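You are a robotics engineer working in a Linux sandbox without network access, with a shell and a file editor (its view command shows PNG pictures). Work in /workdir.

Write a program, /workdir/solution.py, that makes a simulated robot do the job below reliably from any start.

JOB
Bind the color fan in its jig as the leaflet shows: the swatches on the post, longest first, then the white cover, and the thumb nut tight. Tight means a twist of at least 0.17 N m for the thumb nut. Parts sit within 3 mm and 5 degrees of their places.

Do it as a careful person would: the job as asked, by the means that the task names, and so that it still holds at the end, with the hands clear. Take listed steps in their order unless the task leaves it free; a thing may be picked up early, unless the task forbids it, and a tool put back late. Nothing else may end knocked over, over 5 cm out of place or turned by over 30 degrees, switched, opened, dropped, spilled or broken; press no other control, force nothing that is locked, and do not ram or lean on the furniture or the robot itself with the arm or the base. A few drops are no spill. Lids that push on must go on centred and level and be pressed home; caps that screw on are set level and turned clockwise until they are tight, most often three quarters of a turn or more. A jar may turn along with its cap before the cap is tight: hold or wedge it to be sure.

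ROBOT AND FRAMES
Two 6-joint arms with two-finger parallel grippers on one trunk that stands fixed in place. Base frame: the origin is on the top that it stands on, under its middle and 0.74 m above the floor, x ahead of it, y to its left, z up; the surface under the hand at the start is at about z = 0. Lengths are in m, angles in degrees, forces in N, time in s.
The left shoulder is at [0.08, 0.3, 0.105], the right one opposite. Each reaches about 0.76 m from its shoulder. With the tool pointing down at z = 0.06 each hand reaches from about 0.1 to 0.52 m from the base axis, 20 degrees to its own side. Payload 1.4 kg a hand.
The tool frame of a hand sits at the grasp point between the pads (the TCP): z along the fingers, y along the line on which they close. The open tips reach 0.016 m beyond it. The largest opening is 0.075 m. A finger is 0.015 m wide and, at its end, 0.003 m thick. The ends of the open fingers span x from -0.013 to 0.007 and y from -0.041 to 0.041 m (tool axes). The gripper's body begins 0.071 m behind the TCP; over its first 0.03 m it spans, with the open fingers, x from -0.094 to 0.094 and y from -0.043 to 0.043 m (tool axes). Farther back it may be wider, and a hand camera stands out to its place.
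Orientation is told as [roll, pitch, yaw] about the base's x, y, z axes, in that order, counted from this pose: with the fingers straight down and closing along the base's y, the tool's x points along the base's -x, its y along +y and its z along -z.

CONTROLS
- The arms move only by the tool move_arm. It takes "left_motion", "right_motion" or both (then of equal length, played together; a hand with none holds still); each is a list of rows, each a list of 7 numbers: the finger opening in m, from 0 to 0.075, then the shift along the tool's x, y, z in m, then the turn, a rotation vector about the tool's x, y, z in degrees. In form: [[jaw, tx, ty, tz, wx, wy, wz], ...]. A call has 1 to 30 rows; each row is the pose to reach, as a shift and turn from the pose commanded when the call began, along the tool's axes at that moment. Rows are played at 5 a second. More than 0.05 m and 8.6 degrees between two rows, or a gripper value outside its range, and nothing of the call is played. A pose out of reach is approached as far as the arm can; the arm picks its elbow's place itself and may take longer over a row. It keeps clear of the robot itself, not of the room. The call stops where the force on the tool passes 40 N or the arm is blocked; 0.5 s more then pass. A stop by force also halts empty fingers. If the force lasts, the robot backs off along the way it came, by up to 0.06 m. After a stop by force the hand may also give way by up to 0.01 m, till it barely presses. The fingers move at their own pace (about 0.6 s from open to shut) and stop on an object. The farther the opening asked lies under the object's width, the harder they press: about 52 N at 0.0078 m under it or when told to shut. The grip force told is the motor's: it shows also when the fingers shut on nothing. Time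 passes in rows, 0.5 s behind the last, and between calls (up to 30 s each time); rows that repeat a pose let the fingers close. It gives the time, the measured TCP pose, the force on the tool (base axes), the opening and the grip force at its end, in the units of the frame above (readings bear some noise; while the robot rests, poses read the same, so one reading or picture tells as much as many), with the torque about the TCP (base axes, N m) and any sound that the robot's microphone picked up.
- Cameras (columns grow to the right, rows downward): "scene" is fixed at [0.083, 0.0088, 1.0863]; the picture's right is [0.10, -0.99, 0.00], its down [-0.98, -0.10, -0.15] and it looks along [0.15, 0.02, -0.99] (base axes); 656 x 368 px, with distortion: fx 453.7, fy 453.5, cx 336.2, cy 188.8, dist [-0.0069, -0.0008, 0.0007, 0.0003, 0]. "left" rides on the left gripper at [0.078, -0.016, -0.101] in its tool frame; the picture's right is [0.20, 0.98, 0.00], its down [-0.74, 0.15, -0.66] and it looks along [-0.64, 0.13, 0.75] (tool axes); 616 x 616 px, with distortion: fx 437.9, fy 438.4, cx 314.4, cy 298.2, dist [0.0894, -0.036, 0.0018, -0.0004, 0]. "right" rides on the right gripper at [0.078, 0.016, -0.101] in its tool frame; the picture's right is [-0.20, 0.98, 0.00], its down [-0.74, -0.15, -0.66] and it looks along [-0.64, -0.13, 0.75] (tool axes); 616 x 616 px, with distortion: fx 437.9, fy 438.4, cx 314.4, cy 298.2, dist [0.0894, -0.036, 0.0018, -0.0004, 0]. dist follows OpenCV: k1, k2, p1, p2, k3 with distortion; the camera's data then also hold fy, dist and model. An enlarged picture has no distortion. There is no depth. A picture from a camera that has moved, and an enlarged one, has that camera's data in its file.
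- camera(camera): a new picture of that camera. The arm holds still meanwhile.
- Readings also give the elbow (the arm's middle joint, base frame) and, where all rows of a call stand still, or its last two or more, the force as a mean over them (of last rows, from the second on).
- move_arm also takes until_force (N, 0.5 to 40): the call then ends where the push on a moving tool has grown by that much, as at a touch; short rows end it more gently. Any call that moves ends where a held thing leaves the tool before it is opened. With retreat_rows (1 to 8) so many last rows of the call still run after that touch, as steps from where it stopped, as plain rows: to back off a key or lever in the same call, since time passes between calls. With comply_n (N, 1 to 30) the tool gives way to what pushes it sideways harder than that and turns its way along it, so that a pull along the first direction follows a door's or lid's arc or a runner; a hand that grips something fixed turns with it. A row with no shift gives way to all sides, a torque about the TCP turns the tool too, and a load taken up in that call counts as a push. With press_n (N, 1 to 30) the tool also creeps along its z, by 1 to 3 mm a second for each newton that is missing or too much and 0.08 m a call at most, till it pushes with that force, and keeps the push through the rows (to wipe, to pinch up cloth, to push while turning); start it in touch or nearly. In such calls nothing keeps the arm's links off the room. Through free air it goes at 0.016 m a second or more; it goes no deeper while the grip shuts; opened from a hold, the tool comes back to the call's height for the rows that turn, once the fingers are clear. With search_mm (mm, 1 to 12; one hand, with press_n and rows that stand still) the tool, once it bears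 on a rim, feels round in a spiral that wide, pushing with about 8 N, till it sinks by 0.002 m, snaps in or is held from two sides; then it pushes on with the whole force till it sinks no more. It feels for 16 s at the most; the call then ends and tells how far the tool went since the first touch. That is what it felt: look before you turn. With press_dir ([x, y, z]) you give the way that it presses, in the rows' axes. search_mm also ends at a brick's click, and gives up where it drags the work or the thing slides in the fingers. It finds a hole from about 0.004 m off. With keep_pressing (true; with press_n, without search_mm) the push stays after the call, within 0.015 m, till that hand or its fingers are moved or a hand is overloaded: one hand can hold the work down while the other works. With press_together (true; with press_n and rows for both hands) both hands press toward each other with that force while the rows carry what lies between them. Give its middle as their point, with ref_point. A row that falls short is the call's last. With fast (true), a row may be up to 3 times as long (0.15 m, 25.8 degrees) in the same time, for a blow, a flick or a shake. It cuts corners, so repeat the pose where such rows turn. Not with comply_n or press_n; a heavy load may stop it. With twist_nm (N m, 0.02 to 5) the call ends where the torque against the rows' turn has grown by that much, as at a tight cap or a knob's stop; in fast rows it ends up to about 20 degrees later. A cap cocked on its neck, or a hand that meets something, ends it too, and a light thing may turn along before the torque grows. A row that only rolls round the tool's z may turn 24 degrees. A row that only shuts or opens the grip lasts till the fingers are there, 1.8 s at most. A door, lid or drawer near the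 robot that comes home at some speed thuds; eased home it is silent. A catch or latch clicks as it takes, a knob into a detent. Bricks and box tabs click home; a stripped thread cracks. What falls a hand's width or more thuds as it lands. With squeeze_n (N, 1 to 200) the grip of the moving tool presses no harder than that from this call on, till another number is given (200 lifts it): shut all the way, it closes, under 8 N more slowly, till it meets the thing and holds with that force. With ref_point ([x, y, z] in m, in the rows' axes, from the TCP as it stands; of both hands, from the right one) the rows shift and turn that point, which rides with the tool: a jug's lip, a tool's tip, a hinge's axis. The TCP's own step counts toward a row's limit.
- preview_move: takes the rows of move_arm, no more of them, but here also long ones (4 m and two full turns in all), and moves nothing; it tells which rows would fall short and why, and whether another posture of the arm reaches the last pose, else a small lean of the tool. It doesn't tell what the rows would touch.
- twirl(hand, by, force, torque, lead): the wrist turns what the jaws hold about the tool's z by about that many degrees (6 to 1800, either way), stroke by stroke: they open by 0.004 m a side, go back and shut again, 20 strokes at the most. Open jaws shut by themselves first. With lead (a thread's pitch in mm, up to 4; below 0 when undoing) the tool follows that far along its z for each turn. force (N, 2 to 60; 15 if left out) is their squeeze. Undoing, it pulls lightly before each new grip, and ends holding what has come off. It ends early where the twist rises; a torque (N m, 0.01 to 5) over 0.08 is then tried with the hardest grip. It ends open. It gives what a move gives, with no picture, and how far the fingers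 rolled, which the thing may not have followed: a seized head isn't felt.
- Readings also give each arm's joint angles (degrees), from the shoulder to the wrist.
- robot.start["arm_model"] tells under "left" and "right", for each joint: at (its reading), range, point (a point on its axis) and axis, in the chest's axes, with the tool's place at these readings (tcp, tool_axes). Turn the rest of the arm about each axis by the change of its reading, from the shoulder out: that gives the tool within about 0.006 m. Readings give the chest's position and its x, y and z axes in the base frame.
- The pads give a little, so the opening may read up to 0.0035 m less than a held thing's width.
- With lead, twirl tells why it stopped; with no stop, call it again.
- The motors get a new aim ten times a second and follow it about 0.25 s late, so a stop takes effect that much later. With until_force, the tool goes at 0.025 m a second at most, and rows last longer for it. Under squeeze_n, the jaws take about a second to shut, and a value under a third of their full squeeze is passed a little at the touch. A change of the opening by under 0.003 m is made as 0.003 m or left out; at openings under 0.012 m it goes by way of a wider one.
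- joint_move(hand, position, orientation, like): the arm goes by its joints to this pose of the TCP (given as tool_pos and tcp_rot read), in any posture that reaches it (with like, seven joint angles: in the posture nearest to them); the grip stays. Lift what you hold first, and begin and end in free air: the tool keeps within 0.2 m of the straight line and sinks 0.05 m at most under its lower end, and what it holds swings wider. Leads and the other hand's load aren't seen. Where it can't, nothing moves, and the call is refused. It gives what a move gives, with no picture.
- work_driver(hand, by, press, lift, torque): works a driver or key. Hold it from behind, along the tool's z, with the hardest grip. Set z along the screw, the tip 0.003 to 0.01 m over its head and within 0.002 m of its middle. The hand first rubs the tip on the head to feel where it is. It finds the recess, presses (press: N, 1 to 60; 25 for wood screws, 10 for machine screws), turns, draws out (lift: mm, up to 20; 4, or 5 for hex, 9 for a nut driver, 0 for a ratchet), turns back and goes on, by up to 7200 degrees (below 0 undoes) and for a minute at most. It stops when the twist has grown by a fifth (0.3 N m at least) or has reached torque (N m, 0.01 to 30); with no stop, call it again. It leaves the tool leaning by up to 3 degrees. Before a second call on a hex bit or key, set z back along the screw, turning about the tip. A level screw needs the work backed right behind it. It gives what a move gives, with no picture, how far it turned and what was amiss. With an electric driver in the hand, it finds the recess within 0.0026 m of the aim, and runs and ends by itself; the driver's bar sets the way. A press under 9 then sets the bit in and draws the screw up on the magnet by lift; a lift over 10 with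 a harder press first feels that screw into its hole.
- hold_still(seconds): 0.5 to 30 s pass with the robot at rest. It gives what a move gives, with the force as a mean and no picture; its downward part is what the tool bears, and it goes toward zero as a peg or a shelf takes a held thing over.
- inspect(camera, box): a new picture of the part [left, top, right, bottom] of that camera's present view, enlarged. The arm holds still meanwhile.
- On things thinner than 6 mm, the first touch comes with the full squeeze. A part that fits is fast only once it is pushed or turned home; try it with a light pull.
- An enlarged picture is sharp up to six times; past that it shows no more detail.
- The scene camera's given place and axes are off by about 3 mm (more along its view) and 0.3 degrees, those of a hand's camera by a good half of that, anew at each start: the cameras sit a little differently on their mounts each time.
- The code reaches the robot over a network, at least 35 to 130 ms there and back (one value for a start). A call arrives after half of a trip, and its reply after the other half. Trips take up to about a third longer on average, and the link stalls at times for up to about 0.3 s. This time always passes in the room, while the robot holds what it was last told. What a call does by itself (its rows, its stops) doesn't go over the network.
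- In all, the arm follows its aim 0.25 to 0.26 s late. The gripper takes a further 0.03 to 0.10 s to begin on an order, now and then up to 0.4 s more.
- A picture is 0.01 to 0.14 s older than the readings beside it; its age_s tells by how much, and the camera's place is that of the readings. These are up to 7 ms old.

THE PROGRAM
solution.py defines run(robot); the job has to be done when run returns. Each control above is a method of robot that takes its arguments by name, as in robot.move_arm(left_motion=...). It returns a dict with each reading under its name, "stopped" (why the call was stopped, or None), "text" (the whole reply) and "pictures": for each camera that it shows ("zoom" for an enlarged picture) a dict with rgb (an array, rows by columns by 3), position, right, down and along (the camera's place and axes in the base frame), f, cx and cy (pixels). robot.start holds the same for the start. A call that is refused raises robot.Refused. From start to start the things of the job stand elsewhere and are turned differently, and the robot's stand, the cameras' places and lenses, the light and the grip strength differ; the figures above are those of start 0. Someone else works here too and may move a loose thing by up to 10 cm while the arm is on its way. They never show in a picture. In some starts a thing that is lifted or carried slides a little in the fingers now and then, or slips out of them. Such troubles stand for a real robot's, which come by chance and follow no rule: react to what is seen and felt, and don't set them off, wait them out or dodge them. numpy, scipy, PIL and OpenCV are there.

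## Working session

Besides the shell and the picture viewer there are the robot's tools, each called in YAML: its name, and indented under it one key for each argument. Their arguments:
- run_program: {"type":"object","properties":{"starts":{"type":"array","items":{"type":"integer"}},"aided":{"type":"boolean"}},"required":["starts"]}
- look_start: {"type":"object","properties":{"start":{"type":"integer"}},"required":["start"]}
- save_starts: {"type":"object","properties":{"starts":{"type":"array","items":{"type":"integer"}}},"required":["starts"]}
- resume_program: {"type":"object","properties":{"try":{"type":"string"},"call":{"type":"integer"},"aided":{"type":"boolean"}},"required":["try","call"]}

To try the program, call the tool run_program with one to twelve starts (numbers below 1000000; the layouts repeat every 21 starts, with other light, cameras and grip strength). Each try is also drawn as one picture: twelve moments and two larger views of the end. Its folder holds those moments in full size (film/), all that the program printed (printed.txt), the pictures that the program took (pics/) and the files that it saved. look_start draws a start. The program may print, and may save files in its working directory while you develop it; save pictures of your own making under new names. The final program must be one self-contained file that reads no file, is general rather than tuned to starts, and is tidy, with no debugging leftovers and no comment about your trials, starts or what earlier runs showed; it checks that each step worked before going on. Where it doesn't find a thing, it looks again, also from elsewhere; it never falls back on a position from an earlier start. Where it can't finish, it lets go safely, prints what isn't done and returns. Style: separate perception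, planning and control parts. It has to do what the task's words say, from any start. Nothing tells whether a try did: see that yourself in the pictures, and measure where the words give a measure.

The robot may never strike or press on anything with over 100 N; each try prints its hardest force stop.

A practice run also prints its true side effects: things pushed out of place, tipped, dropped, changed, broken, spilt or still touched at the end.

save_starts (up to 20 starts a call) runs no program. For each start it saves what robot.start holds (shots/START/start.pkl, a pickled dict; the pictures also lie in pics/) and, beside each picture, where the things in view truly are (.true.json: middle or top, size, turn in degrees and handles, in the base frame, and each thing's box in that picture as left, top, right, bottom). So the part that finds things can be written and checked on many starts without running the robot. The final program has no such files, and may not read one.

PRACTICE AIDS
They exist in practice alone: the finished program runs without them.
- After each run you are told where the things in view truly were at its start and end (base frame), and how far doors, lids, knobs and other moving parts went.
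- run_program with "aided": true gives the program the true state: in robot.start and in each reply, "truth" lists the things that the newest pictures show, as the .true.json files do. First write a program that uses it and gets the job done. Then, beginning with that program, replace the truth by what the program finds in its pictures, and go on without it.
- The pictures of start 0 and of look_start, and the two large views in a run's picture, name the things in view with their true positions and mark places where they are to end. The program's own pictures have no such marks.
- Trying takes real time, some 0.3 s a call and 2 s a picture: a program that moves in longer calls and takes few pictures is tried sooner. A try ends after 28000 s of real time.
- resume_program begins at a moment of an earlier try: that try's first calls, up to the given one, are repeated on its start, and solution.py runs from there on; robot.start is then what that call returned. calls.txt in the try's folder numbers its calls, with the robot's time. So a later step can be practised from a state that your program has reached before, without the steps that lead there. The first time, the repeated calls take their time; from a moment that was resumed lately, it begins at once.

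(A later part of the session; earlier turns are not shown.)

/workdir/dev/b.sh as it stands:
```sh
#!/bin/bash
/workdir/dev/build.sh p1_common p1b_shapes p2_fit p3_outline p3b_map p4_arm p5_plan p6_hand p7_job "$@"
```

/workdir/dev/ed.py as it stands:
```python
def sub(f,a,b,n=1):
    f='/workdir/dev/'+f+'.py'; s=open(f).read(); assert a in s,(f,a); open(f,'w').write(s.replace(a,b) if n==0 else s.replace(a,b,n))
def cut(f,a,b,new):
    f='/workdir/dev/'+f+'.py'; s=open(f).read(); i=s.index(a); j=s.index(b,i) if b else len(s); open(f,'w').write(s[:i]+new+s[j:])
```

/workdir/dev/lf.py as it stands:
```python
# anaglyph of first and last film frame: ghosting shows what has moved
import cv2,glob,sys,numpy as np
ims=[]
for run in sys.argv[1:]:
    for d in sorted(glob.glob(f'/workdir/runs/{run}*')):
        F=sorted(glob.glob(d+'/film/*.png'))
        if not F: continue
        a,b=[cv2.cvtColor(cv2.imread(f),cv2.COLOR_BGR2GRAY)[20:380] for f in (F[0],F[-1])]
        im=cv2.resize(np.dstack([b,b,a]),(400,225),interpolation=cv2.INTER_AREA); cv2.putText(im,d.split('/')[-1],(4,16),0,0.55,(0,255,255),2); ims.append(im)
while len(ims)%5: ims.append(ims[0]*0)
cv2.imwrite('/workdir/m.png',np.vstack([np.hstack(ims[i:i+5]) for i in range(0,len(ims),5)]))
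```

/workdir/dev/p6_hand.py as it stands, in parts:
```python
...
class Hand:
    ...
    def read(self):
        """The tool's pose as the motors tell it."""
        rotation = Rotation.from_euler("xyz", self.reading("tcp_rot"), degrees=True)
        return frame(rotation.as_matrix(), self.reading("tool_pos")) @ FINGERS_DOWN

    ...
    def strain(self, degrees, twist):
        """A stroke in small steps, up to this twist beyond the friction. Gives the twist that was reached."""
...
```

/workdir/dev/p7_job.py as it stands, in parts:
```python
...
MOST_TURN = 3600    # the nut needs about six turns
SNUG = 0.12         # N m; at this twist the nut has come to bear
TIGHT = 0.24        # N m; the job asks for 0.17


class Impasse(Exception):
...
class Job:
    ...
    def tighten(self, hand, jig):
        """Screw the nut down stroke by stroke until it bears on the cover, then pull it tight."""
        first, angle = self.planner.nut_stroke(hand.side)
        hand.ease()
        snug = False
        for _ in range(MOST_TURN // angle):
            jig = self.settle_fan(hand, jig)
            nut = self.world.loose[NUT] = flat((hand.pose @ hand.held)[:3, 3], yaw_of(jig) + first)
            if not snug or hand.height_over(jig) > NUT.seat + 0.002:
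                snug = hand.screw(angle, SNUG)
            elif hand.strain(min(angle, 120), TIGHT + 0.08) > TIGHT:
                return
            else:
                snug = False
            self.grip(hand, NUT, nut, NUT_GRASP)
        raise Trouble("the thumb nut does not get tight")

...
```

run_program:
  starts: [263,284,278,273,256,259,264,267,269,270,289,262]

```text
start 263: the program ran to its end; ended at 572 s after 410 calls; force stops 0; side effects: none; picture: runs/053_start263/film.png
truly, at the start (base frame, m): red swatch middle [0.578, -0.51, 0.014], turned -77.0 degrees; orange swatch middle [0.299, -0.032, 0.014], turned -69.0 degrees; yellow swatch middle [0.172, -0.081, 0.014], turned -69.0 degrees; green swatch middle [0.644, -0.495, 0.014], turned -77.0 degrees; blue swatch middle [0.236, -0.057, 0.014], turned -69.0 degrees; fan front cover middle [0.511, -0.525, 0.014], turned -77.0 degrees; thumb nut middle [0.429, -0.07, 0.008], turned -70.0 degrees; drying rest middle [0.236, -0.057, 0.006], turned -69.0 degrees; drying rest middle [0.578, -0.51, 0.006], turned -77.0 degrees; fan leaflet middle [0.665, -0.05, 0.133], turned -34.0 degrees
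truly, at the end (base frame, m): red swatch middle [0.467, -0.23, 0.016], turned -45.0 degrees; orange swatch middle [0.462, -0.225, 0.02], turned -45.0 degrees; yellow swatch middle [0.457, -0.22, 0.024], turned -45.0 degrees; green swatch middle [0.453, -0.215, 0.028], turned -45.0 degrees; blue swatch middle [0.448, -0.21, 0.032], turned -45.0 degrees; fan front cover middle [0.443, -0.205, 0.036], turned -45.0 degrees; thumb nut middle [0.419, -0.182, 0.045], turned 83.0 degrees
 SEATED True thumb nut [ -0.01  -0.04  -0.20 |  0.49 -0.21 -0.43] p127 0.95 br 18/18 ho 22/24 si 60/63 t=563
The fan is bound and its nut is tight.
real time 967

start 284: the program ran to its end; ended at 506 s after 402 calls; force stops 0; side effects: none; picture: runs/053_start284/film.png
truly, at the start (base frame, m): red swatch middle [0.578, -0.51, 0.014], turned -77.0 degrees; orange swatch middle [0.299, -0.032, 0.014], turned -69.0 degrees; yellow swatch middle [0.172, -0.081, 0.014], turned -69.0 degrees; green swatch middle [0.644, -0.495, 0.014], turned -77.0 degrees; blue swatch middle [0.236, -0.057, 0.014], turned -69.0 degrees; fan front cover middle [0.511, -0.525, 0.014], turned -77.0 degrees; thumb nut middle [0.429, -0.07, 0.008], turned -70.0 degrees; drying rest middle [0.236, -0.057, 0.006], turned -69.0 degrees; drying rest middle [0.578, -0.51, 0.006], turned -77.0 degrees; fan leaflet middle [0.665, -0.05, 0.133], turned -34.0 degrees
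truly, at the end (base frame, m): red swatch middle [0.467, -0.23, 0.016], turned -45.0 degrees; orange swatch middle [0.462, -0.225, 0.02], turned -45.0 degrees; yellow swatch middle [0.457, -0.22, 0.024], turned -45.0 degrees; green swatch middle [0.452, -0.215, 0.028], turned -45.0 degrees; blue swatch middle [0.447, -0.21, 0.032], turned -45.0 degrees; fan front cover middle [0.442, -0.205, 0.036], turned -45.0 degrees; thumb nut middle [0.419, -0.182, 0.045], turned -115.0 degrees
 SEATED True thumb nut [ -0.36   0.07  -0.59 |  0.05 -0.25  0.24] p133 0.95 br 18/18 ho 22/24 si 60/63 t=497
The fan is bound and its nut is tight.
real time 882

start 278: the program ran to its end; ended at 609 s after 435 calls; force stops 0; side effects: none; picture: runs/053_start278/film.png
truly, at the start (base frame, m): red swatch middle [0.549, -0.39, 0.014], turned -75.0 degrees; orange swatch middle [0.21, 0.087, 0.014], turned -17.0 degrees; yellow swatch middle [0.17, -0.043, 0.014], turned -17.0 degrees; green swatch middle [0.615, -0.372, 0.014], turned -75.0 degrees; blue swatch middle [0.19, 0.022, 0.014], turned -17.0 degrees; fan front cover middle [0.484, -0.407, 0.014], turned -75.0 degrees; thumb nut middle [0.709, -0.21, 0.008], turned 130.0 degrees; fan leaflet middle [0.558, 0.007, 0.133], turned -41.0 degrees; drying rest middle [0.19, 0.022, 0.006], turned -17.0 degrees; drying rest middle [0.549, -0.39, 0.006], turned -75.0 degrees; fan back cover middle [0.402, -0.164, 0.028], turned -45.0 degrees
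truly, at the end (base frame, m): red swatch middle [0.396, -0.159, 0.016], turned -46.0 degrees; orange swatch middle [0.391, -0.154, 0.02], turned -46.0 degrees; yellow swatch middle [0.387, -0.149, 0.024], turned -46.0 degrees; green swatch middle [0.382, -0.144, 0.028], turned -45.0 degrees; blue swatch middle [0.377, -0.139, 0.032], turned -45.0 degrees; fan front cover middle [0.372, -0.134, 0.036], turned -45.0 degrees; thumb nut middle [0.349, -0.111, 0.045], turned -165.0 degrees
 SEATED True thumb nut [ -0.01  -0.01  -0.19 |  0.27 -0.37 -0.07] p135 0.95 br 18/18 ho 23/24 si 59/63 t=600
The fan is bound and its nut is tight.
real time 1042

start 273: the program ran to its end; ended at 552 s after 384 calls; force stops 0; side effects: none; picture: runs/053_start273/film.png
truly, at the start (base frame, m): red swatch middle [0.441, -0.379, 0.014], turned -95.0 degrees; orange swatch middle [0.342, 0.127, 0.014], turned -81.0 degrees; yellow swatch middle [0.207, 0.106, 0.014], turned -81.0 degrees; green swatch middle [0.509, -0.385, 0.014], turned -95.0 degrees; blue swatch middle [0.274, 0.116, 0.014], turned -81.0 degrees; fan front cover middle [0.374, -0.373, 0.014], turned -95.0 degrees; thumb nut middle [0.456, -0.057, 0.008], turned 171.0 degrees; drying rest middle [0.441, -0.379, 0.006], turned -95.0 degrees; fan back cover middle [0.318, -0.1, 0.028], turned -90.0 degrees; drying rest middle [0.274, 0.116, 0.006], turned -81.0 degrees; fan leaflet middle [0.602, -0.032, 0.133], turned -93.0 degrees
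truly, at the end (base frame, m): red swatch middle [0.318, -0.093, 0.016], turned -90.0 degrees; orange swatch middle [0.318, -0.086, 0.02], turned -90.0 degrees; yellow swatch middle [0.318, -0.079, 0.024], turned -90.0 degrees; green swatch middle [0.318, -0.072, 0.028], turned -90.0 degrees; blue swatch middle [0.318, -0.065, 0.032], turned -90.0 degrees; fan front cover middle [0.318, -0.058, 0.036], turned -90.0 degrees; thumb nut middle [0.318, -0.025, 0.045], turned 1.0 degrees; drying rest middle [0.441, -0.379, 0.006], turned -95.0 degrees; drying rest middle [0.274, 0.116, 0.006], turned -81.0 degrees
 SEATED True thumb nut [  0.08   0.18  -0.59 | -0.06 -0.16  0.15] p124 0.92 br 19/19 ho 18/24 si 61/63 t=543
The fan is bound and its nut is tight.
real time 930

start 256: the program ran to its end; ended at 540 s after 381 calls; force stops 0; side effects: none; picture: runs/053_start256/film.png
truly, at the start (base frame, m): red swatch middle [0.296, -0.379, 0.014], turned -92.0 degrees; orange swatch middle [0.219, 0.166, 0.014], turned -60.0 degrees; yellow swatch middle [0.101, 0.099, 0.014], turned -60.0 degrees; green swatch middle [0.364, -0.382, 0.014], turned -92.0 degrees; blue swatch middle [0.16, 0.132, 0.014], turned -60.0 degrees; fan front cover middle [0.228, -0.377, 0.014], turned -92.0 degrees; thumb nut middle [0.115, -0.146, 0.008], turned -82.0 degrees; drying rest middle [0.296, -0.379, 0.006], turned -92.0 degrees; fan back cover middle [0.268, -0.1, 0.028], turned -90.0 degrees; fan leaflet middle [0.562, -0.035, 0.133], turned -103.0 degrees; drying rest middle [0.16, 0.132, 0.006], turned -60.0 degrees
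truly, at the end (base frame, m): red swatch middle [0.268, -0.094, 0.016], turned -90.0 degrees; orange swatch middle [0.268, -0.087, 0.02], turned -90.0 degrees; yellow swatch middle [0.268, -0.08, 0.024], turned -90.0 degrees; green swatch middle [0.268, -0.073, 0.028], turned -90.0 degrees; blue swatch middle [0.268, -0.066, 0.032], turned -90.0 degrees; fan front cover middle [0.268, -0.058, 0.036], turned -90.0 degrees; thumb nut middle [0.268, -0.025, 0.045], turned -1.0 degrees; drying rest middle [0.296, -0.379, 0.006], turned -92.0 degrees; drying rest middle [0.16, 0.132, 0.006], turned -60.0 degrees
 SEATED True thumb nut [  0.00  -0.09  -0.93 | -0.06 -0.23 -0.12] p116 0.91 br 18/18 ho 19/24 si 59/63 t=530
The fan is bound and its nut is tight.
real time 908

start 259: the program ran to its end; ended at 527 s after 365 calls; force stops 0; side effects: none; picture: runs/053_start259/film.png
truly, at the start (base frame, m): red swatch middle [0.371, -0.387, 0.014], turned -115.0 degrees; orange swatch middle [0.374, 0.151, 0.014], turned -115.0 degrees; yellow swatch middle [0.25, 0.208, 0.014], turned -115.0 degrees; green swatch middle [0.433, -0.416, 0.014], turned -115.0 degrees; blue swatch middle [0.312, 0.18, 0.014], turned -115.0 degrees; fan front cover middle [0.31, -0.358, 0.014], turned -115.0 degrees; thumb nut middle [0.236, 0.029, 0.008], turned 109.0 degrees; drying rest middle [0.371, -0.387, 0.006], turned -115.0 degrees; drying rest middle [0.312, 0.18, 0.006], turned -115.0 degrees; fan back cover middle [0.318, -0.1, 0.028], turned -90.0 degrees; fan leaflet middle [0.574, -0.023, 0.133], turned -80.0 degrees
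truly, at the end (base frame, m): red swatch middle [0.318, -0.093, 0.016], turned -90.0 degrees; orange swatch middle [0.318, -0.086, 0.02], turned -90.0 degrees; yellow swatch middle [0.318, -0.079, 0.024], turned -90.0 degrees; green swatch middle [0.318, -0.072, 0.028], turned -90.0 degrees; blue swatch middle [0.318, -0.065, 0.032], turned -90.0 degrees; fan front cover middle [0.318, -0.058, 0.036], turned -90.0 degrees; thumb nut middle [0.318, -0.025, 0.045], turned -170.0 degrees; drying rest middle [0.371, -0.387, 0.006], turned -115.0 degrees; drying rest middle [0.312, 0.18, 0.006], turned -115.0 degrees
 SEATED True thumb nut [ -0.53  -0.03  -1.15 |  0.42 -0.28 -0.19] p114 0.90 br 18/18 ho 15/24 si 61/63 t=518
The fan is bound and its nut is tight.
real time 864

start 264: the program ran to its end; ended at 557 s after 385 calls; force stops 0; side effects: none; picture: runs/053_start264/film.png
truly, at the start (base frame, m): red swatch middle [0.247, -0.358, 0.014], turned -81.0 degrees; orange swatch middle [0.324, 0.136, 0.014], turned -82.0 degrees; yellow swatch middle [0.189, 0.117, 0.014], turned -82.0 degrees; green swatch middle [0.314, -0.348, 0.014], turned -81.0 degrees; blue swatch middle [0.256, 0.127, 0.014], turned -82.0 degrees; fan front cover middle [0.18, -0.368, 0.014], turned -81.0 degrees; thumb nut middle [0.386, 0.018, 0.008], turned -57.0 degrees; drying rest middle [0.247, -0.358, 0.006], turned -81.0 degrees; fan leaflet middle [0.563, -0.118, 0.133], turned -89.0 degrees; drying rest middle [0.256, 0.127, 0.006], turned -82.0 degrees; fan back cover middle [0.268, -0.1, 0.028], turned -90.0 degrees
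truly, at the end (base frame, m): red swatch middle [0.268, -0.092, 0.016], turned -91.0 degrees; orange swatch middle [0.268, -0.085, 0.02], turned -90.0 degrees; yellow swatch middle [0.268, -0.078, 0.024], turned -90.0 degrees; green swatch middle [0.268, -0.071, 0.028], turned -90.0 degrees; blue swatch middle [0.268, -0.064, 0.032], turned -90.0 degrees; fan front cover middle [0.268, -0.057, 0.036], turned -90.0 degrees; thumb nut middle [0.268, -0.025, 0.045], turned -91.0 degrees; drying rest middle [0.247, -0.358, 0.006], turned -81.0 degrees; drying rest middle [0.256, 0.127, 0.006], turned -82.0 degrees
 SEATED True thumb nut [ -0.53   0.15  -0.21 | -0.20 -0.35 -0.21] p116 0.90 br 18/18 ho 16/24 si 60/63 t=549
The fan is bound and its nut is tight.
real time 905

start 267: the program ran to its end; ended at 657 s after 414 calls; force stops 0; side effects: none; picture: runs/053_start267/film.png
truly, at the start (base frame, m): red swatch middle [0.24, -0.419, 0.014], turned -96.0 degrees; orange swatch middle [0.311, 0.089, 0.014], turned -85.0 degrees; yellow swatch middle [0.176, 0.078, 0.014], turned -85.0 degrees; green swatch middle [0.308, -0.426, 0.014], turned -96.0 degrees; blue swatch middle [0.243, 0.084, 0.014], turned -85.0 degrees; fan front cover middle [0.172, -0.413, 0.014], turned -96.0 degrees; thumb nut middle [0.42, -0.126, 0.008], turned -72.0 degrees; drying rest middle [0.24, -0.419, 0.006], turned -96.0 degrees; drying rest middle [0.243, 0.084, 0.006], turned -85.0 degrees; fan back cover middle [0.318, -0.15, 0.028], turned -90.0 degrees
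truly, at the end (base frame, m): red swatch middle [0.318, -0.143, 0.016], turned -90.0 degrees; orange swatch middle [0.318, -0.136, 0.02], turned -90.0 degrees; yellow swatch middle [0.318, -0.128, 0.024], turned -90.0 degrees; green swatch middle [0.318, -0.121, 0.028], turned -90.0 degrees; blue swatch middle [0.318, -0.114, 0.032], turned -90.0 degrees; fan front cover middle [0.318, -0.107, 0.036], turned -90.0 degrees; thumb nut middle [0.318, -0.075, 0.045], turned -96.0 degrees; drying rest middle [0.24, -0.419, 0.006], turned -96.0 degrees; fan back cover middle [0.318, -0.15, 0.028], turned -90.0 degrees
 SEATED True thumb nut [ -0.43  -0.08  -0.59 |  0.08 -0.44  0.29] p124 0.94 br 18/18 ho 21/24 si 60/63 t=647
The fan is bound and its nut is tight.
real time 1053

start 269: the program ran to its end; ended at 881 s after 630 calls; force stops 0; side effects: none; picture: runs/053_start269/film.png
truly, at the start (base frame, m): red swatch middle [0.323, -0.363, 0.014], turned -84.0 degrees; orange swatch middle [0.465, 0.118, 0.014], turned -123.0 degrees; yellow swatch middle [0.35, 0.191, 0.014], turned -123.0 degrees; green swatch middle [0.39, -0.355, 0.014], turned -84.0 degrees; blue swatch middle [0.407, 0.154, 0.014], turned -123.0 degrees; fan front cover middle [0.255, -0.37, 0.014], turned -84.0 degrees; thumb nut middle [0.393, -0.246, 0.008], turned -73.0 degrees; drying rest middle [0.323, -0.363, 0.006], turned -84.0 degrees; drying rest middle [0.407, 0.154, 0.006], turned -123.0 degrees; fan leaflet middle [0.571, -0.214, 0.133], turned -82.0 degrees; fan back cover middle [0.318, -0.1, 0.028], turned -90.0 degrees
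truly, at the end (base frame, m): red swatch middle [0.318, -0.092, 0.016], turned -90.0 degrees; orange swatch middle [0.318, -0.086, 0.02], turned -90.0 degrees; yellow swatch middle [0.318, -0.079, 0.024], turned -90.0 degrees; green swatch middle [0.318, -0.072, 0.028], turned -90.0 degrees; blue swatch middle [0.318, -0.065, 0.032], turned -90.0 degrees; fan front cover middle [0.318, -0.058, 0.036], turned -90.0 degrees; thumb nut middle [0.318, -0.025, 0.045], turned 65.0 degrees; drying rest middle [0.323, -0.363, 0.006], turned -84.0 degrees
 SEATED True thumb nut [ -0.00   0.40  -1.25 | -0.01  0.39  0.19] p199 0.88 br 18/18 ho 15/24 si 59/63 t=872
The fan is bound and its nut is tight.
real time 1393

start 270: the program ran to its end; ended at 514 s after 382 calls; force stops 0; side effects: none; picture: runs/053_start270/film.png
truly, at the start (base frame, m): red swatch middle [0.657, -0.455, 0.014], turned -36.0 degrees; orange swatch middle [0.23, -0.04, 0.014], turned -26.0 degrees; yellow swatch middle [0.169, -0.162, 0.014], turned -26.0 degrees; green swatch middle [0.697, -0.4, 0.014], turned -36.0 degrees; blue swatch middle [0.199, -0.101, 0.014], turned -26.0 degrees; fan front cover middle [0.617, -0.51, 0.014], turned -36.0 degrees; thumb nut middle [0.315, -0.159, 0.008], turned 64.0 degrees; fan leaflet middle [0.662, -0.058, 0.133], turned -59.0 degrees
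truly, at the end (base frame, m): red swatch middle [0.467, -0.229, 0.016], turned -45.0 degrees; orange swatch middle [0.462, -0.224, 0.02], turned -45.0 degrees; yellow swatch middle [0.457, -0.219, 0.024], turned -45.0 degrees; green swatch middle [0.452, -0.214, 0.028], turned -45.0 degrees; blue swatch middle [0.447, -0.209, 0.032], turned -45.0 degrees; fan front cover middle [0.442, -0.205, 0.036], turned -45.0 degrees; thumb nut middle [0.419, -0.181, 0.045], turned 84.0 degrees; drying rest middle [0.199, -0.101, 0.006], turned -26.0 degrees
 SEATED True thumb nut [ -0.71  -0.02  -0.68 |  0.18 -0.42 -0.32] p119 0.94 br 18/18 ho 20/24 si 61/63 t=505
The fan is bound and its nut is tight.
real time 859

start 289: the program ran to its end; ended at 660 s after 454 calls; force stops 0; side effects: none; picture: runs/053_start289/film.png
truly, at the start (base frame, m): red swatch middle [0.251, -0.411, 0.014], turned -102.0 degrees; orange swatch middle [0.452, 0.134, 0.014], turned -85.0 degrees; yellow swatch middle [0.317, 0.121, 0.014], turned -85.0 degrees; green swatch middle [0.317, -0.425, 0.014], turned -102.0 degrees; blue swatch middle [0.385, 0.128, 0.014], turned -85.0 degrees; fan front cover middle [0.184, -0.396, 0.014], turned -102.0 degrees; thumb nut middle [0.175, -0.147, 0.008], turned -32.0 degrees; drying rest middle [0.251, -0.411, 0.006], turned -102.0 degrees; drying rest middle [0.385, 0.128, 0.006], turned -85.0 degrees; fan back cover middle [0.268, -0.15, 0.028], turned -90.0 degrees; fan leaflet middle [0.496, -0.189, 0.133], turned -94.0 degrees
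truly, at the end (base frame, m): red swatch middle [0.268, -0.143, 0.016], turned -90.0 degrees; orange swatch middle [0.268, -0.137, 0.02], turned -90.0 degrees; yellow swatch middle [0.268, -0.13, 0.024], turned -90.0 degrees; green swatch middle [0.268, -0.123, 0.028], turned -90.0 degrees; blue swatch middle [0.268, -0.116, 0.032], turned -90.0 degrees; fan front cover middle [0.268, -0.108, 0.036], turned -90.0 degrees; thumb nut middle [0.268, -0.075, 0.045], turned -28.0 degrees; drying rest middle [0.251, -0.411, 0.006], turned -102.0 degrees; fan back cover middle [0.268, -0.15, 0.028], turned -90.0 degrees
 SEATED True thumb nut [  0.34   0.27  -0.33 |  0.07 -0.37 -0.09] p120 0.91 br 17/17 ho 20/24 si 58/63 t=651
The fan is bound and its nut is tight.
real time 1043

start 262: the program ran to its end; ended at 518 s after 352 calls; force stops 0; side effects: none; picture: runs/053_start262/film.png
truly, at the start (base frame, m): red swatch middle [0.395, -0.403, 0.014], turned -116.0 degrees; orange swatch middle [0.407, 0.09, 0.014], turned -115.0 degrees; yellow swatch middle [0.284, 0.149, 0.014], turned -115.0 degrees; green swatch middle [0.457, -0.433, 0.014], turned -116.0 degrees; blue swatch middle [0.345, 0.12, 0.014], turned -115.0 degrees; fan front cover middle [0.334, -0.374, 0.014], turned -116.0 degrees; thumb nut middle [0.157, 0.034, 0.008], turned 174.0 degrees; drying rest middle [0.395, -0.403, 0.006], turned -116.0 degrees; fan back cover middle [0.318, -0.15, 0.028], turned -90.0 degrees; drying rest middle [0.345, 0.12, 0.006], turned -115.0 degrees; fan leaflet middle [0.604, -0.069, 0.133], turned -83.0 degrees
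truly, at the end (base frame, m): red swatch middle [0.318, -0.143, 0.016], turned -90.0 degrees; orange swatch middle [0.318, -0.136, 0.02], turned -90.0 degrees; yellow swatch middle [0.318, -0.129, 0.024], turned -90.0 degrees; green swatch middle [0.318, -0.122, 0.028], turned -90.0 degrees; blue swatch middle [0.318, -0.115, 0.032], turned -90.0 degrees; fan front cover middle [0.318, -0.108, 0.036], turned -89.0 degrees; thumb nut middle [0.318, -0.075, 0.045], turned -134.0 degrees; drying rest middle [0.395, -0.403, 0.006], turned -116.0 degrees; fan back cover middle [0.318, -0.15, 0.028], turned -90.0 degrees
 SEATED True thumb nut [ -0.39   0.24  -1.09 |  0.40 -0.31  0.01] p108 0.94 br 18/18 ho 20/24 si 61/63 t=508
The fan is bound and its nut is tight.
real time 862
```

```bash
cd /workdir; mkdir -p dev/bak53; cp dev/p*_*.py dev/bak53/; for d in runs/053_*; do echo "== $d"; grep -E "^Trouble|STRAIN|SHOVED|Giving" $d/log.txt | cut -c1-110; done;  python dev/lf.py 053; grep -vE "^ (follow|#[0-9]+ (post|nudged|dabbed|wriggled|screw)|gripped)" runs/053_start269/log.txt | cut -c1-240 | head -90
```

```text
== runs/053_start256
Trouble: the yellow swatch lies badly in the fingers.
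 #376 STRAIN 0.36 free [0.1, 0.11, 0.08, 0.08, 0.09, 0.08, 0.14, 0.11, 0.08, 0.08, 0.05, 0.22]
== runs/053_start259
 #360 STRAIN 0.32 free [0.1, 0.13, 0.13, 0.12, 0.0, 0.06, 0.1, 0.02, 0.1, 0.12, 0.05]
== runs/053_start262
 #347 STRAIN 0.25 free [0.07, 0.07, 0.04, 0.06, 0.12, 0.09, 0.09, 0.09, 0.12, 0.07, 0.08]
== runs/053_start263
Trouble: the jig does not lie as it was seen.
Trouble: the red swatch has to be taken in another way.
 #405 STRAIN 0.33 free [0.07, 0.05, 0.04, 0.08, 0.06, 0.08, 0.02, 0.09, 0.07, 0.07, 0.09, 0.08]
== runs/053_start264
 #381 STRAIN 0.30 free [0.09, -0.03, 0.03, 0.09, 0.09, 0.08, 0.11, -0.01, 0.08, 0.08, 0.06]
== runs/053_start267
 #409 STRAIN 0.33 free [0.11, 0.09, 0.11, 0.06, 0.04, 0.07, 0.11, 0.06, 0.03, 0.1, 0.05]
== runs/053_start269
Trouble: stopped in row 7 (right hand): the held thing left the tool; the commanded pose is now the measured o
Trouble: the thumb nut has to be taken in another way.
Trouble: stopped in row 5 (right hand): the held thing left the tool; the commanded pose is now the measured o
Trouble: the thumb nut has to be taken in another way.
 #401 SHOVED [ -0.20   0.23  41.34 |  0.33 -0.46  0.27] lag [-0.6 -2.2  1.7]
 #577 SHOVED [ -0.76   0.40  36.76 | -0.23 -0.56 -0.06] lag [ 0.2 -2.2  2.1]
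 #625 STRAIN 0.27 free [0.07, 0.07, 0.1, 0.06, 0.07, 0.11, 0.11, 0.04, 0.07, 0.05, 0.07, 0.06, 0.02, 0.05, 0.0
== runs/053_start270
Trouble: the yellow swatch has to be taken in another way.
 #377 STRAIN 0.37 free [0.06, 0.08, 0.11, 0.09, 0.08, 0.06, 0.09, 0.01, 0.09, 0.06, 0.06, 0.17]
== runs/053_start273
 #379 STRAIN 0.33 free [0.09, 0.06, 0.04, 0.1, 0.03, 0.07, 0.07, 0.08, 0.09, 0.12, 0.09, 0.11]
== runs/053_start278
Trouble: the orange swatch has to be taken in another way.
Trouble: the blue swatch is not seen on its seat.
 #430 STRAIN 0.33 free [0.11, 0.13, 0.14, 0.08, 0.08, 0.05, 0.14, 0.11, 0.01, 0.07, 0.12, 0.15]
== runs/053_start284
Trouble: the red swatch has to be taken in another way.
 #397 STRAIN 0.35 free [0.08, 0.08, 0.05, 0.04, 0.11, -0.02, 0.13, 0.06, 0.07, 0.05, 0.08, 0.13]
== runs/053_start289
Trouble: the red swatch has to be taken in another way.
Trouble: the yellow swatch has to be taken in another way.
Trouble: the blue swatch has to be taken in another way.
Trouble: the thumb nut is not where it was seen.
 #449 STRAIN 0.33 free [0.08, 0.05, 0.05, 0.07, 0.07, 0.04, 0.07, 0.08, 0.06, 0.07, 0.06]
#12 leaflet (476 -227 0.0 y8.6 l0.0)
overview 10 pics jig (322 -25 0.0 y-90.0 l0.0) leaflet (476 -227 0.0 y8.6 l0.0) red(321 -296 12.0 y-83.0 l0.0) orange(501 168 12.0 y-122.0 l0.0) yellow(384 234 12.0 y-122.0 l0.0) green(391 -309 12.0 y-83.0 l0.0) blue(433 186 12.0 y-122.0 l0
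#12 PLAN red swatch right x20 h-180 p-0 r0 d2.5 
 jig p0 0.97 en 77/77 pi 30/32 po 64/71 si 86/86[ -1.39  -5.03  -0.55 | -2.13  1.57 -0.09] | 0.91 en 77/77 pi 14/32 po 66/72 si 87/87[147.64  -5.44  -2.72 |  0.82  3.07 179.79]
 calibrated right p0 0.97 en 77/77 pi 30/32 po 64/71 si 86/86 [ -1.39  -5.03  -0.55 | -2.13  1.57 -0.09]
 locate p1 (318 -297 12.4 y-84.0 l0.9) 1.00 en 21/21 ho 24/24 si 91/91
 held [-20.14   0.02  12.97 depth 3.0 p6 1.00 en 18/18 ho 24/24 si 22/22
 SEATED True red swatch [  0.48   0.17   0.97 |  1.12 -2.85 -0.62] p10 0.70 en 16/21 ho 9/24 si 73/95 t=57
#42 PLAN orange swatch left x15 h0 p10 r0 d2.5 
 jig p11 1.00 en 89/89 pi 31/31 po 27/27 si 142/142[  0.61   1.89  -0.02 |  0.80  0.85  0.91] | 0.90 en 89/89 pi 9/31 po 19/25 si 142/142[150.48   4.26  -2.25 | -1.28  1.47 -179.09]
 calibrated left p11 1.00 en 89/89 pi 31/31 po 27/27 si 142/142 [  0.61   1.89  -0.02 |  0.80  0.85  0.91]
 locate p12 (501 171 11.0 y-122.6 l1.1) 0.98 en 39/42 ho 23/24 si 148/149
 held [ 14.98  -0.06  10.44 depth 3.9 p18 0.96 br 13/13 en 18/21 ho 24/24 si 24/24
 SEATED True orange swatch [ -0.28   0.39   0.60 | -0.26  0.06 -0.12] p22 0.93 en 35/42 ho 16/24 si 152/152 t=114
#79 PLAN yellow swatch left x10 h0 p10 r0 d2.5 
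 locate p23 (382 240 12.8 y-122.7 l0.9) 0.98 en 38/42 ho 24/24 si 138/138
 held [  9.01  -0.10  11.85 depth 3.6 p28 1.00 br 14/14 en 21/21 ho 24/24 si 20/20
 SEATED True yellow swatch [ -0.22   0.29   0.42 |  0.01 -0.00 -0.03] p32 0.95 en 39/42 ho 17/24 si 138/138 t=146
#107 PLAN green swatch right x35 h-180 p-0 r0 d2.5 
 locate p33 (387 -309 11.5 y-83.8 l0.6) 1.00 en 21/21 ho 24/24 si 111/111
 held [-34.95  -0.00  12.30 depth 3.7 p39 0.95 en 18/18 ho 21/24 si 23/23
 SEATED True green swatch [  0.24   0.37   0.18 |  0.14 -0.19 -0.15] p43 0.77 en 21/21 ho 20/24 si 81/113 t=189
#138 PLAN blue swatch left x30 h0 p10 r0 d2.5 
 locate p44 (431 189 11.7 y-122.9 l0.4) 0.97 en 37/42 ho 24/24 si 110/110
 held [ 29.73  -0.19  10.24 depth 1.6 p49 0.98 en 5/6 ho 24/24 si 35/35
 SEATED True blue swatch [ -0.62  -0.24   1.72 |  0.72  0.56  0.15] p53 0.83 en 24/42 ho 12/24 si 110/110 t=230
#167 PLAN white cover right x30 h-180 p-0 r0 d-0.0 
 locate p54 (253 -338 12.4 y-84.0 l1.7) 0.97 en 37/42 ho 24/24 si 96/96
 held [-29.13   0.16  15.36 depth 0.5 p59 0.96 en 16/18 ho 23/24 si 25/25
 SEATED True white cover [  0.63   0.30   2.13 |  0.26  0.59 -0.06] p64 0.91 en 35/42 ho 16/24 si 96/96 t=299
#206 PLAN thumb nut right x0 h0 p-0 r0 d-3.9 
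 locate p65 (397 -247 -0.9 y-0.3 l0.7) 0.97 br 17/18 ho 24/24 si 61/63
  nut p66 (397 -247 -0.8 y-0.2 l0.4) 1.00 br 17/17 ho 24/24 si 63/63
 locate p67 (396 -246 -0.9 y60.7 l0.6) 0.99 br 17/17 ho 24/24 si 62/63
  nut p68 (396 -246 -0.7 y60.2 l0.1) 1.00 br 16/16 ho 24/24 si 63/63
Trouble: stopped in row 7 (right hand): the held thing left the tool; the commanded pose is now the measured one.
#223 PLAN thumb nut right x0 h160 p-0 r0 d-3.9 
 locate p72 (417 -276 -5.7 y151.5 l0.7) 0.82 br 18/18 ho 2/17 si 52/53
  nut p73 (417 -277 13.0 y179.6 l179.2) 0.99 br 45/46 ho 15/15 si 53/53
Trouble: the thumb nut has to be taken in another way.
#227 PLAN thumb nut right x4 h-151 p-40 r0 d-7.1 (227 -145 15.8 y55.1 l105.0)
 locate p74 (417 -273 14.6 y60.2 l178.6) 0.93 br 35/44 ho 24/24 si 66/66
  nut p75 (417 -274 15.1 y179.0 l178.6) 1.00 br 44/44 ho 24/24 si 66/66
 held [ -3.16  -0.02   4.68 depth -7.0 p80 0.91 br 27/27 ho 22/24 si 36/42
#249 PLAN thumb nut right x3 h-151 p-50 r-0 d-1.1 (230 -149 2.4 y-30.3 l15.0)
 locate p81 (224 -147 13.9 y159.8 l90.3) 0.97 br 16/19 ho 24/24 si 63/63
  nut p82 (224 -147 14.5 y89.9 l90.7) 1.00 br 19/19 ho 24/24 si 63/63
Trouble: stopped in row 5 (right hand): the held thing left the tool; the commanded pose is now the measured one.
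#262 PLAN thumb nut right x4 h29 p70 r0 d-2.1 (232 -153 4.6 y152.7 l30.0)
 locate p86 (240 -183 14.8 y-178.2 l178.5) 0.86 br 31/46 ho 24/24 si 60/63
  nut p87 (240 -184 13.5 y-175.6 l179.0) 0.97 br 48/50 ho 24/24 si 61/63
Trouble: the thumb nut has to be taken in another way.
#266 PLAN thumb nut left x1 h103 p-40 r-0 d-7.1 (227 145 15.9 y-33.4 l105.0)
 locate p88 (244 -184 18.9 y179.8 l179.0) 0.91 br 35/43 ho 20/24 si 67/67
  nut p89 (244 -183 19.5 y-177.8 l179.0) 1.00 br 43/43 ho 24/24 si 66/66
 held [ -2.31  -0.01   4.40 depth -6.7 p94 0.98 br 28/28 ho 24/24 si 43/45
#290 PLAN thumb nut left x1 h103 p-50 r-0 d-1.1 (230 149 2.3 y-17.4 l15.0)
 locate p95 (213 147 11.0 y-29.2 l90.2) 0.94 br 16/19 ho 22/24 si 62/63
  nut p96 (214 148 11.9 y156.1 l90.2) 1.00 br 19/19 ho 24/24 si 63/63
 held [ -6.86  -0.06  14.38 depth 0.1 p101 1.00 br 6/6 ho 24/24 si 28/28
#311 PLAN thumb nut left x0 h0 p-0 r0 d-3.9 
 locate p102 (228 149 -1.0 y-16.8 l1.5) 0.94 br 16/16 ho 24/24 si 57/63
  nut p103 (228 149 -0.2 y-18.9 l0.4) 1.00 br 16/16 ho 24/24 si 63/63
 held [  0.39   0.15  18.41 depth -2.3 p108 1.00 br 13/13 ho 24/24 si 30/30
TIGHTEN at 332 [ -0.02   0.12  43.67 |  0.18  0.05 -0.12] lag [ 0.8 -0.2  3.3]
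 held [  1.75   0.21  18.62 depth -2.4 p115 0.78 br 13/13 ho 10/24 si 30/31
 held [  0.40  -0.27  20.17 depth -3.9 p120 0.90 br 14/14 ho 17/24 si 31/31
 #401 SHOVED [ -0.20   0.23  41.34 |  0.33 -0.46  0.27] lag [-0.6 -2.2  1.7]
 held [  0.09  -0.01  18.20 depth -2.1 p144 0.92 br 13/13 ho 19/24 si 29/29
 held [ -0.22  -0.09  18.57 depth -2.5 p156 0.95 br 13/13 ho 21/24 si 29/29
 held [  0.18  -0.02  17.92 depth -1.9 p162 0.95 br 13/13 ho 21/24 si 29/29
 held [  0.07   0.09  18.34 depth -2.3 p165 0.94 br 13/13 ho 21/24 si 28/29
 held [  0.10  -0.04  16.38 depth -0.3 p182 0.83 br 13/13 ho 13/24 si 28/28
 #577 SHOVED [ -0.76   0.40  36.76 | -0.23 -0.56 -0.06] lag [ 0.2 -2.2  2.1]
 #625 STRAIN 0.27 free [0.07, 0.07, 0.1, 0.06, 0.07, 0.11, 0.11, 0.04, 0.07, 0.05, 0.07, 0.06, 0.02, 0.05, 0.06, 0.05, 0.05, 0.1, 0.08, 0.07, 0.1, -0.02, 0.06, 0.07, 0.06, 0.08, 0.08]
 SEATED True thumb nut [ -0.00   0.40  -1.25 | -0.01  0.39  0.19] p199 0.88 br 18/18 ho 15/24 si 59/63 t=872
The fan is bound and its nut is tight.
real time 1393
```

View /workdir/m.png

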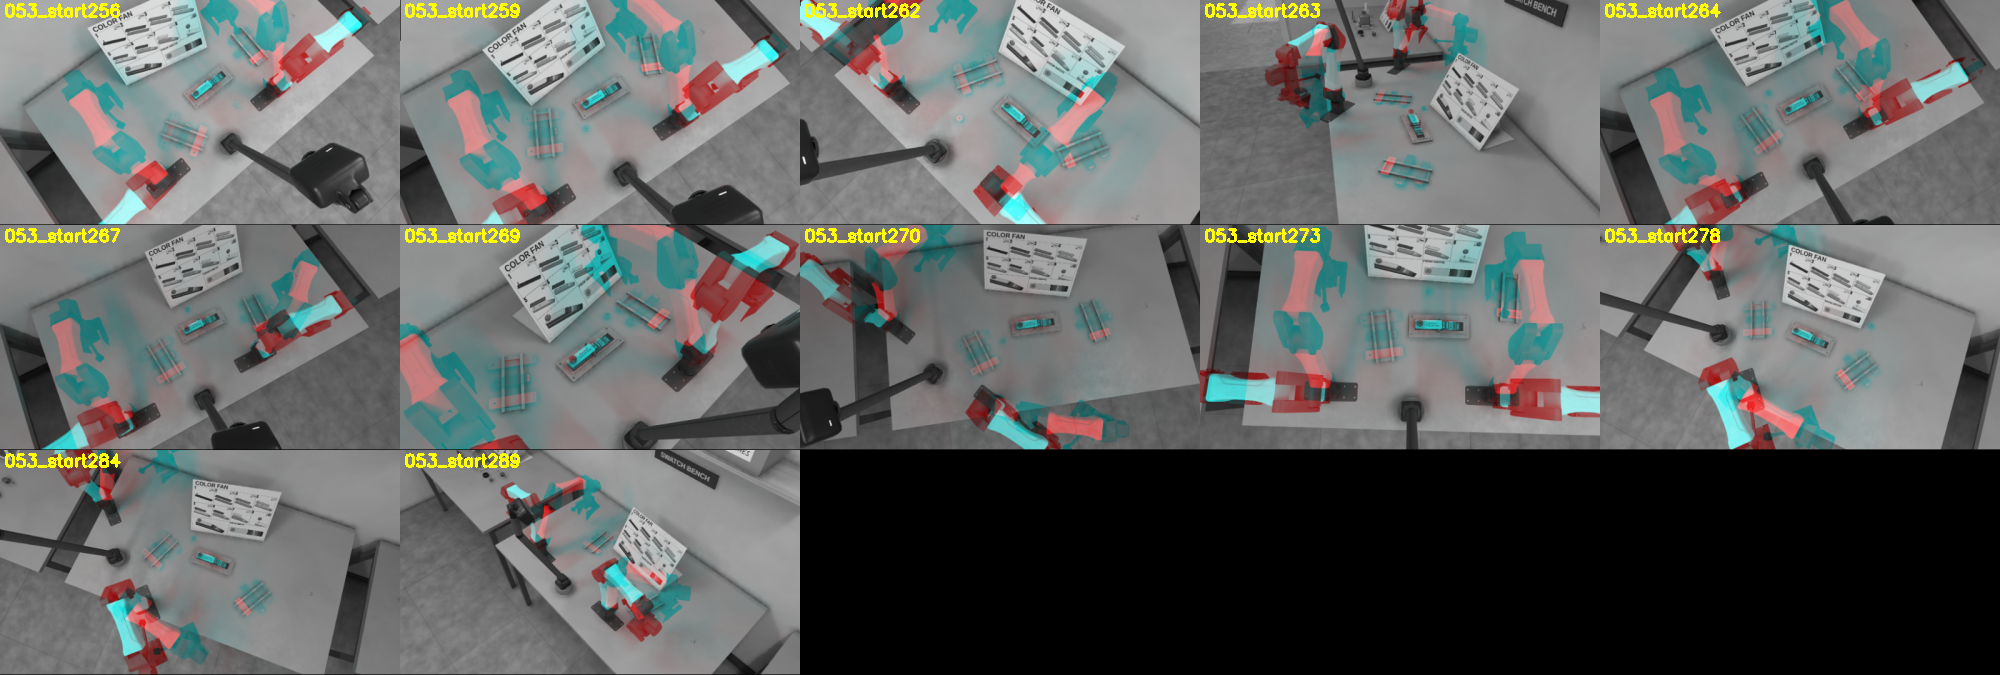

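```bash
cd /workdir; cat dev/e11.py; for d in runs/023_*; do echo == $d; grep -iE "STRAIN|undo" $d/log.txt | cut -c1-250; done; grep -h "STRAIN" runs/04[4-7]_*/log.txt runs/05[23]_*/log.txt | awk '{print $3}' | sort -n | uniq -c | tr '\n' ' '
```

```text
_t3=Job.tighten
def _undo(j,h,jig):
    nut=flat((h.pose@h.held)[:3,3],0); _t3(j,h,jig)
    nut=j.world.loose[NUT]
    def steps(deg,tag,stop=None):
        j.grip(h,NUT,nut,NUT_GRASP); path=h.arc(deg,-4 if deg<0 else 4); o=[]
        for aim in path[1:]:
            h.play([shift(z=-PUSH/2)@aim]*3); o.append('%.2f(%.1f)'%(h.twist,h.gap*1e3))
        print(tag,' '.join(o)); return path
    # turn the open hand forward first so that there is room to turn back
    h.held=inverse(h.pose)@nut; fwd=h.arc(90,7.5); h.play([shift(z=PUSH)@a for a in fwd]+[fwd[-1]]); nut=nut@turn(Z,-90)
    path=steps(-72,'UNDO'); h.come_back(path)
    h.glide(shift(z=0.03)@h.pose)
Job.tighten=_undo
== runs/023_start1
 #476 STRAIN 0.33 free [0.08, 0.09, 0.12, 0.07, 0.09, 0.08, 0.08, 0.08, 0.12, 0.09, 0.11, 0.08, 0.1, 0.08, 0.1, 0.08, 0.08, 0.07, 0.08, 0.09, 0.08, 0.08, 0.06, 0.04]
 #543 STRAIN 0.33 free []
UNDO -0.23(23.7) -0.26(23.7) -0.25(23.7) -0.20(23.3) -0.28(23.3) -0.38(23.3) -0.37(23.3) -0.37(23.3) -0.33(23.3) -0.24(23.3) -0.24(23.3) -0.20(23.3) -0.18(23.3) -0.16(23.3) -0.10(23.3) -0.16(23.3) -0.13(23.3) -0.08(23.3) -0.08(23.3)
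== runs/023_start11
 #375 STRAIN 0.34 free [0.08, 0.09, 0.03, 0.06, 0.11, 0.03, 0.06, 0.05, 0.04, 0.05, 0.01, 0.12]
UNDO -0.28(23.0) -0.30(23.0) -0.30(23.0) -0.24(23.0) -0.21(23.0) -0.18(23.0) -0.18(23.0) -0.14(23.0) -0.15(23.0) -0.17(23.0) -0.10(23.0) -0.12(23.0) -0.05(23.0) -0.10(23.0) -0.05(23.0) -0.08(23.0) -0.05(23.0) -0.03(23.0) -0.06(23.0)
== runs/023_start14
== runs/023_start18
 #350 STRAIN 0.40 free [0.06, 0.11, 0.07, 0.05, 0.08, 0.06, 0.08, 0.08, 0.06, 0.08, 0.11, 0.13]
UNDO -0.31(23.5) -0.34(23.5) -0.36(23.5) -0.26(23.5) -0.27(23.5) -0.31(23.5) -0.23(23.5) -0.19(23.5) -0.16(23.5) -0.13(23.5) -0.13(23.5) -0.07(23.5) -0.13(23.5) -0.10(23.5) -0.08(23.5) -0.08(23.5) -0.06(23.5) -0.04(23.5) -0.06(23.5)
== runs/023_start5
== runs/023_start8
 #367 STRAIN 0.36 free [0.09, 0.07, 0.02, 0.08, 0.06, 0.08, 0.06, 0.07, 0.09, 0.09, 0.05]
UNDO -0.30(23.8) -0.37(23.8) -0.33(23.8) -0.34(23.8) -0.28(23.8) -0.22(23.8) -0.24(23.8) -0.18(23.8) -0.16(23.8) -0.16(23.8) -0.14(23.8) -0.12(23.8) -0.07(23.8) -0.10(23.8) -0.07(23.8) -0.06(23.8) -0.08(23.8) -0.04(23.8) -0.06(23.8)
      1 0.01       1 0.03       1 0.12       2 0.23       1 0.24       2 0.25       2 0.27       1 0.29       2 0.30       1 0.31       6 0.32      17 0.33      10 0.34       9 0.35       5 0.36       6 0.37       3 0.38       4 0.39       1 0.40       1 0.43 
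```

```bash
cd /workdir; python - <<'E'
exec(open('/workdir/dev/ed.py').read())
sub('p7_job','''TIGHT = 0.24        # N m; the job asks for 0.17
''','''TIGHT = 0.24        # N m; the job asks for 0.17
FIRM = 0.32         # N m; the twist aimed at, unless the fingers keep slipping short of it
''')
sub('p7_job','''        snug = False
        for _ in range(MOST_TURN // angle):''','''        snug, tight_strokes = False, 0
        for _ in range(MOST_TURN // angle):''')
sub('p7_job','''            elif hand.strain(min(angle, 120), TIGHT + 0.08) > TIGHT:
                return
            else:
                snug = False
''','''            else:
                twist = hand.strain(min(angle, 120), FIRM)
                snug = twist > TIGHT
                tight_strokes += snug
                if twist > FIRM or tight_strokes == 3:
                    return
''')
E
awk 'length>120 {print FILENAME": "FNR}' dev/p*_*.py; dev/b.sh dbg trace; sed -n '/def tighten/,/# The order/p' dev/p7_job.py
```

```text
built 2351
    def tighten(self, hand, jig):
        """Screw the nut down stroke by stroke until it bears on the cover, then pull it tight."""
        first, angle = self.planner.nut_stroke(hand.side)
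        hand.ease()
        snug, tight_strokes = False, 0
        for _ in range(MOST_TURN // angle):
            jig = self.settle_fan(hand, jig)
            nut = self.world.loose[NUT] = flat((hand.pose @ hand.held)[:3, 3], yaw_of(jig) + first)
            if not snug or hand.height_over(jig) > NUT.seat + 0.002:
                snug = hand.screw(angle, SNUG)
            else:
                twist = hand.strain(min(angle, 120), FIRM)
                snug = twist > TIGHT
                tight_strokes += snug
                if twist > FIRM or tight_strokes == 3:
                    return
            self.grip(hand, NUT, nut, NUT_GRASP)
        raise Trouble("the thumb nut does not get tight")

    # The order of things
```

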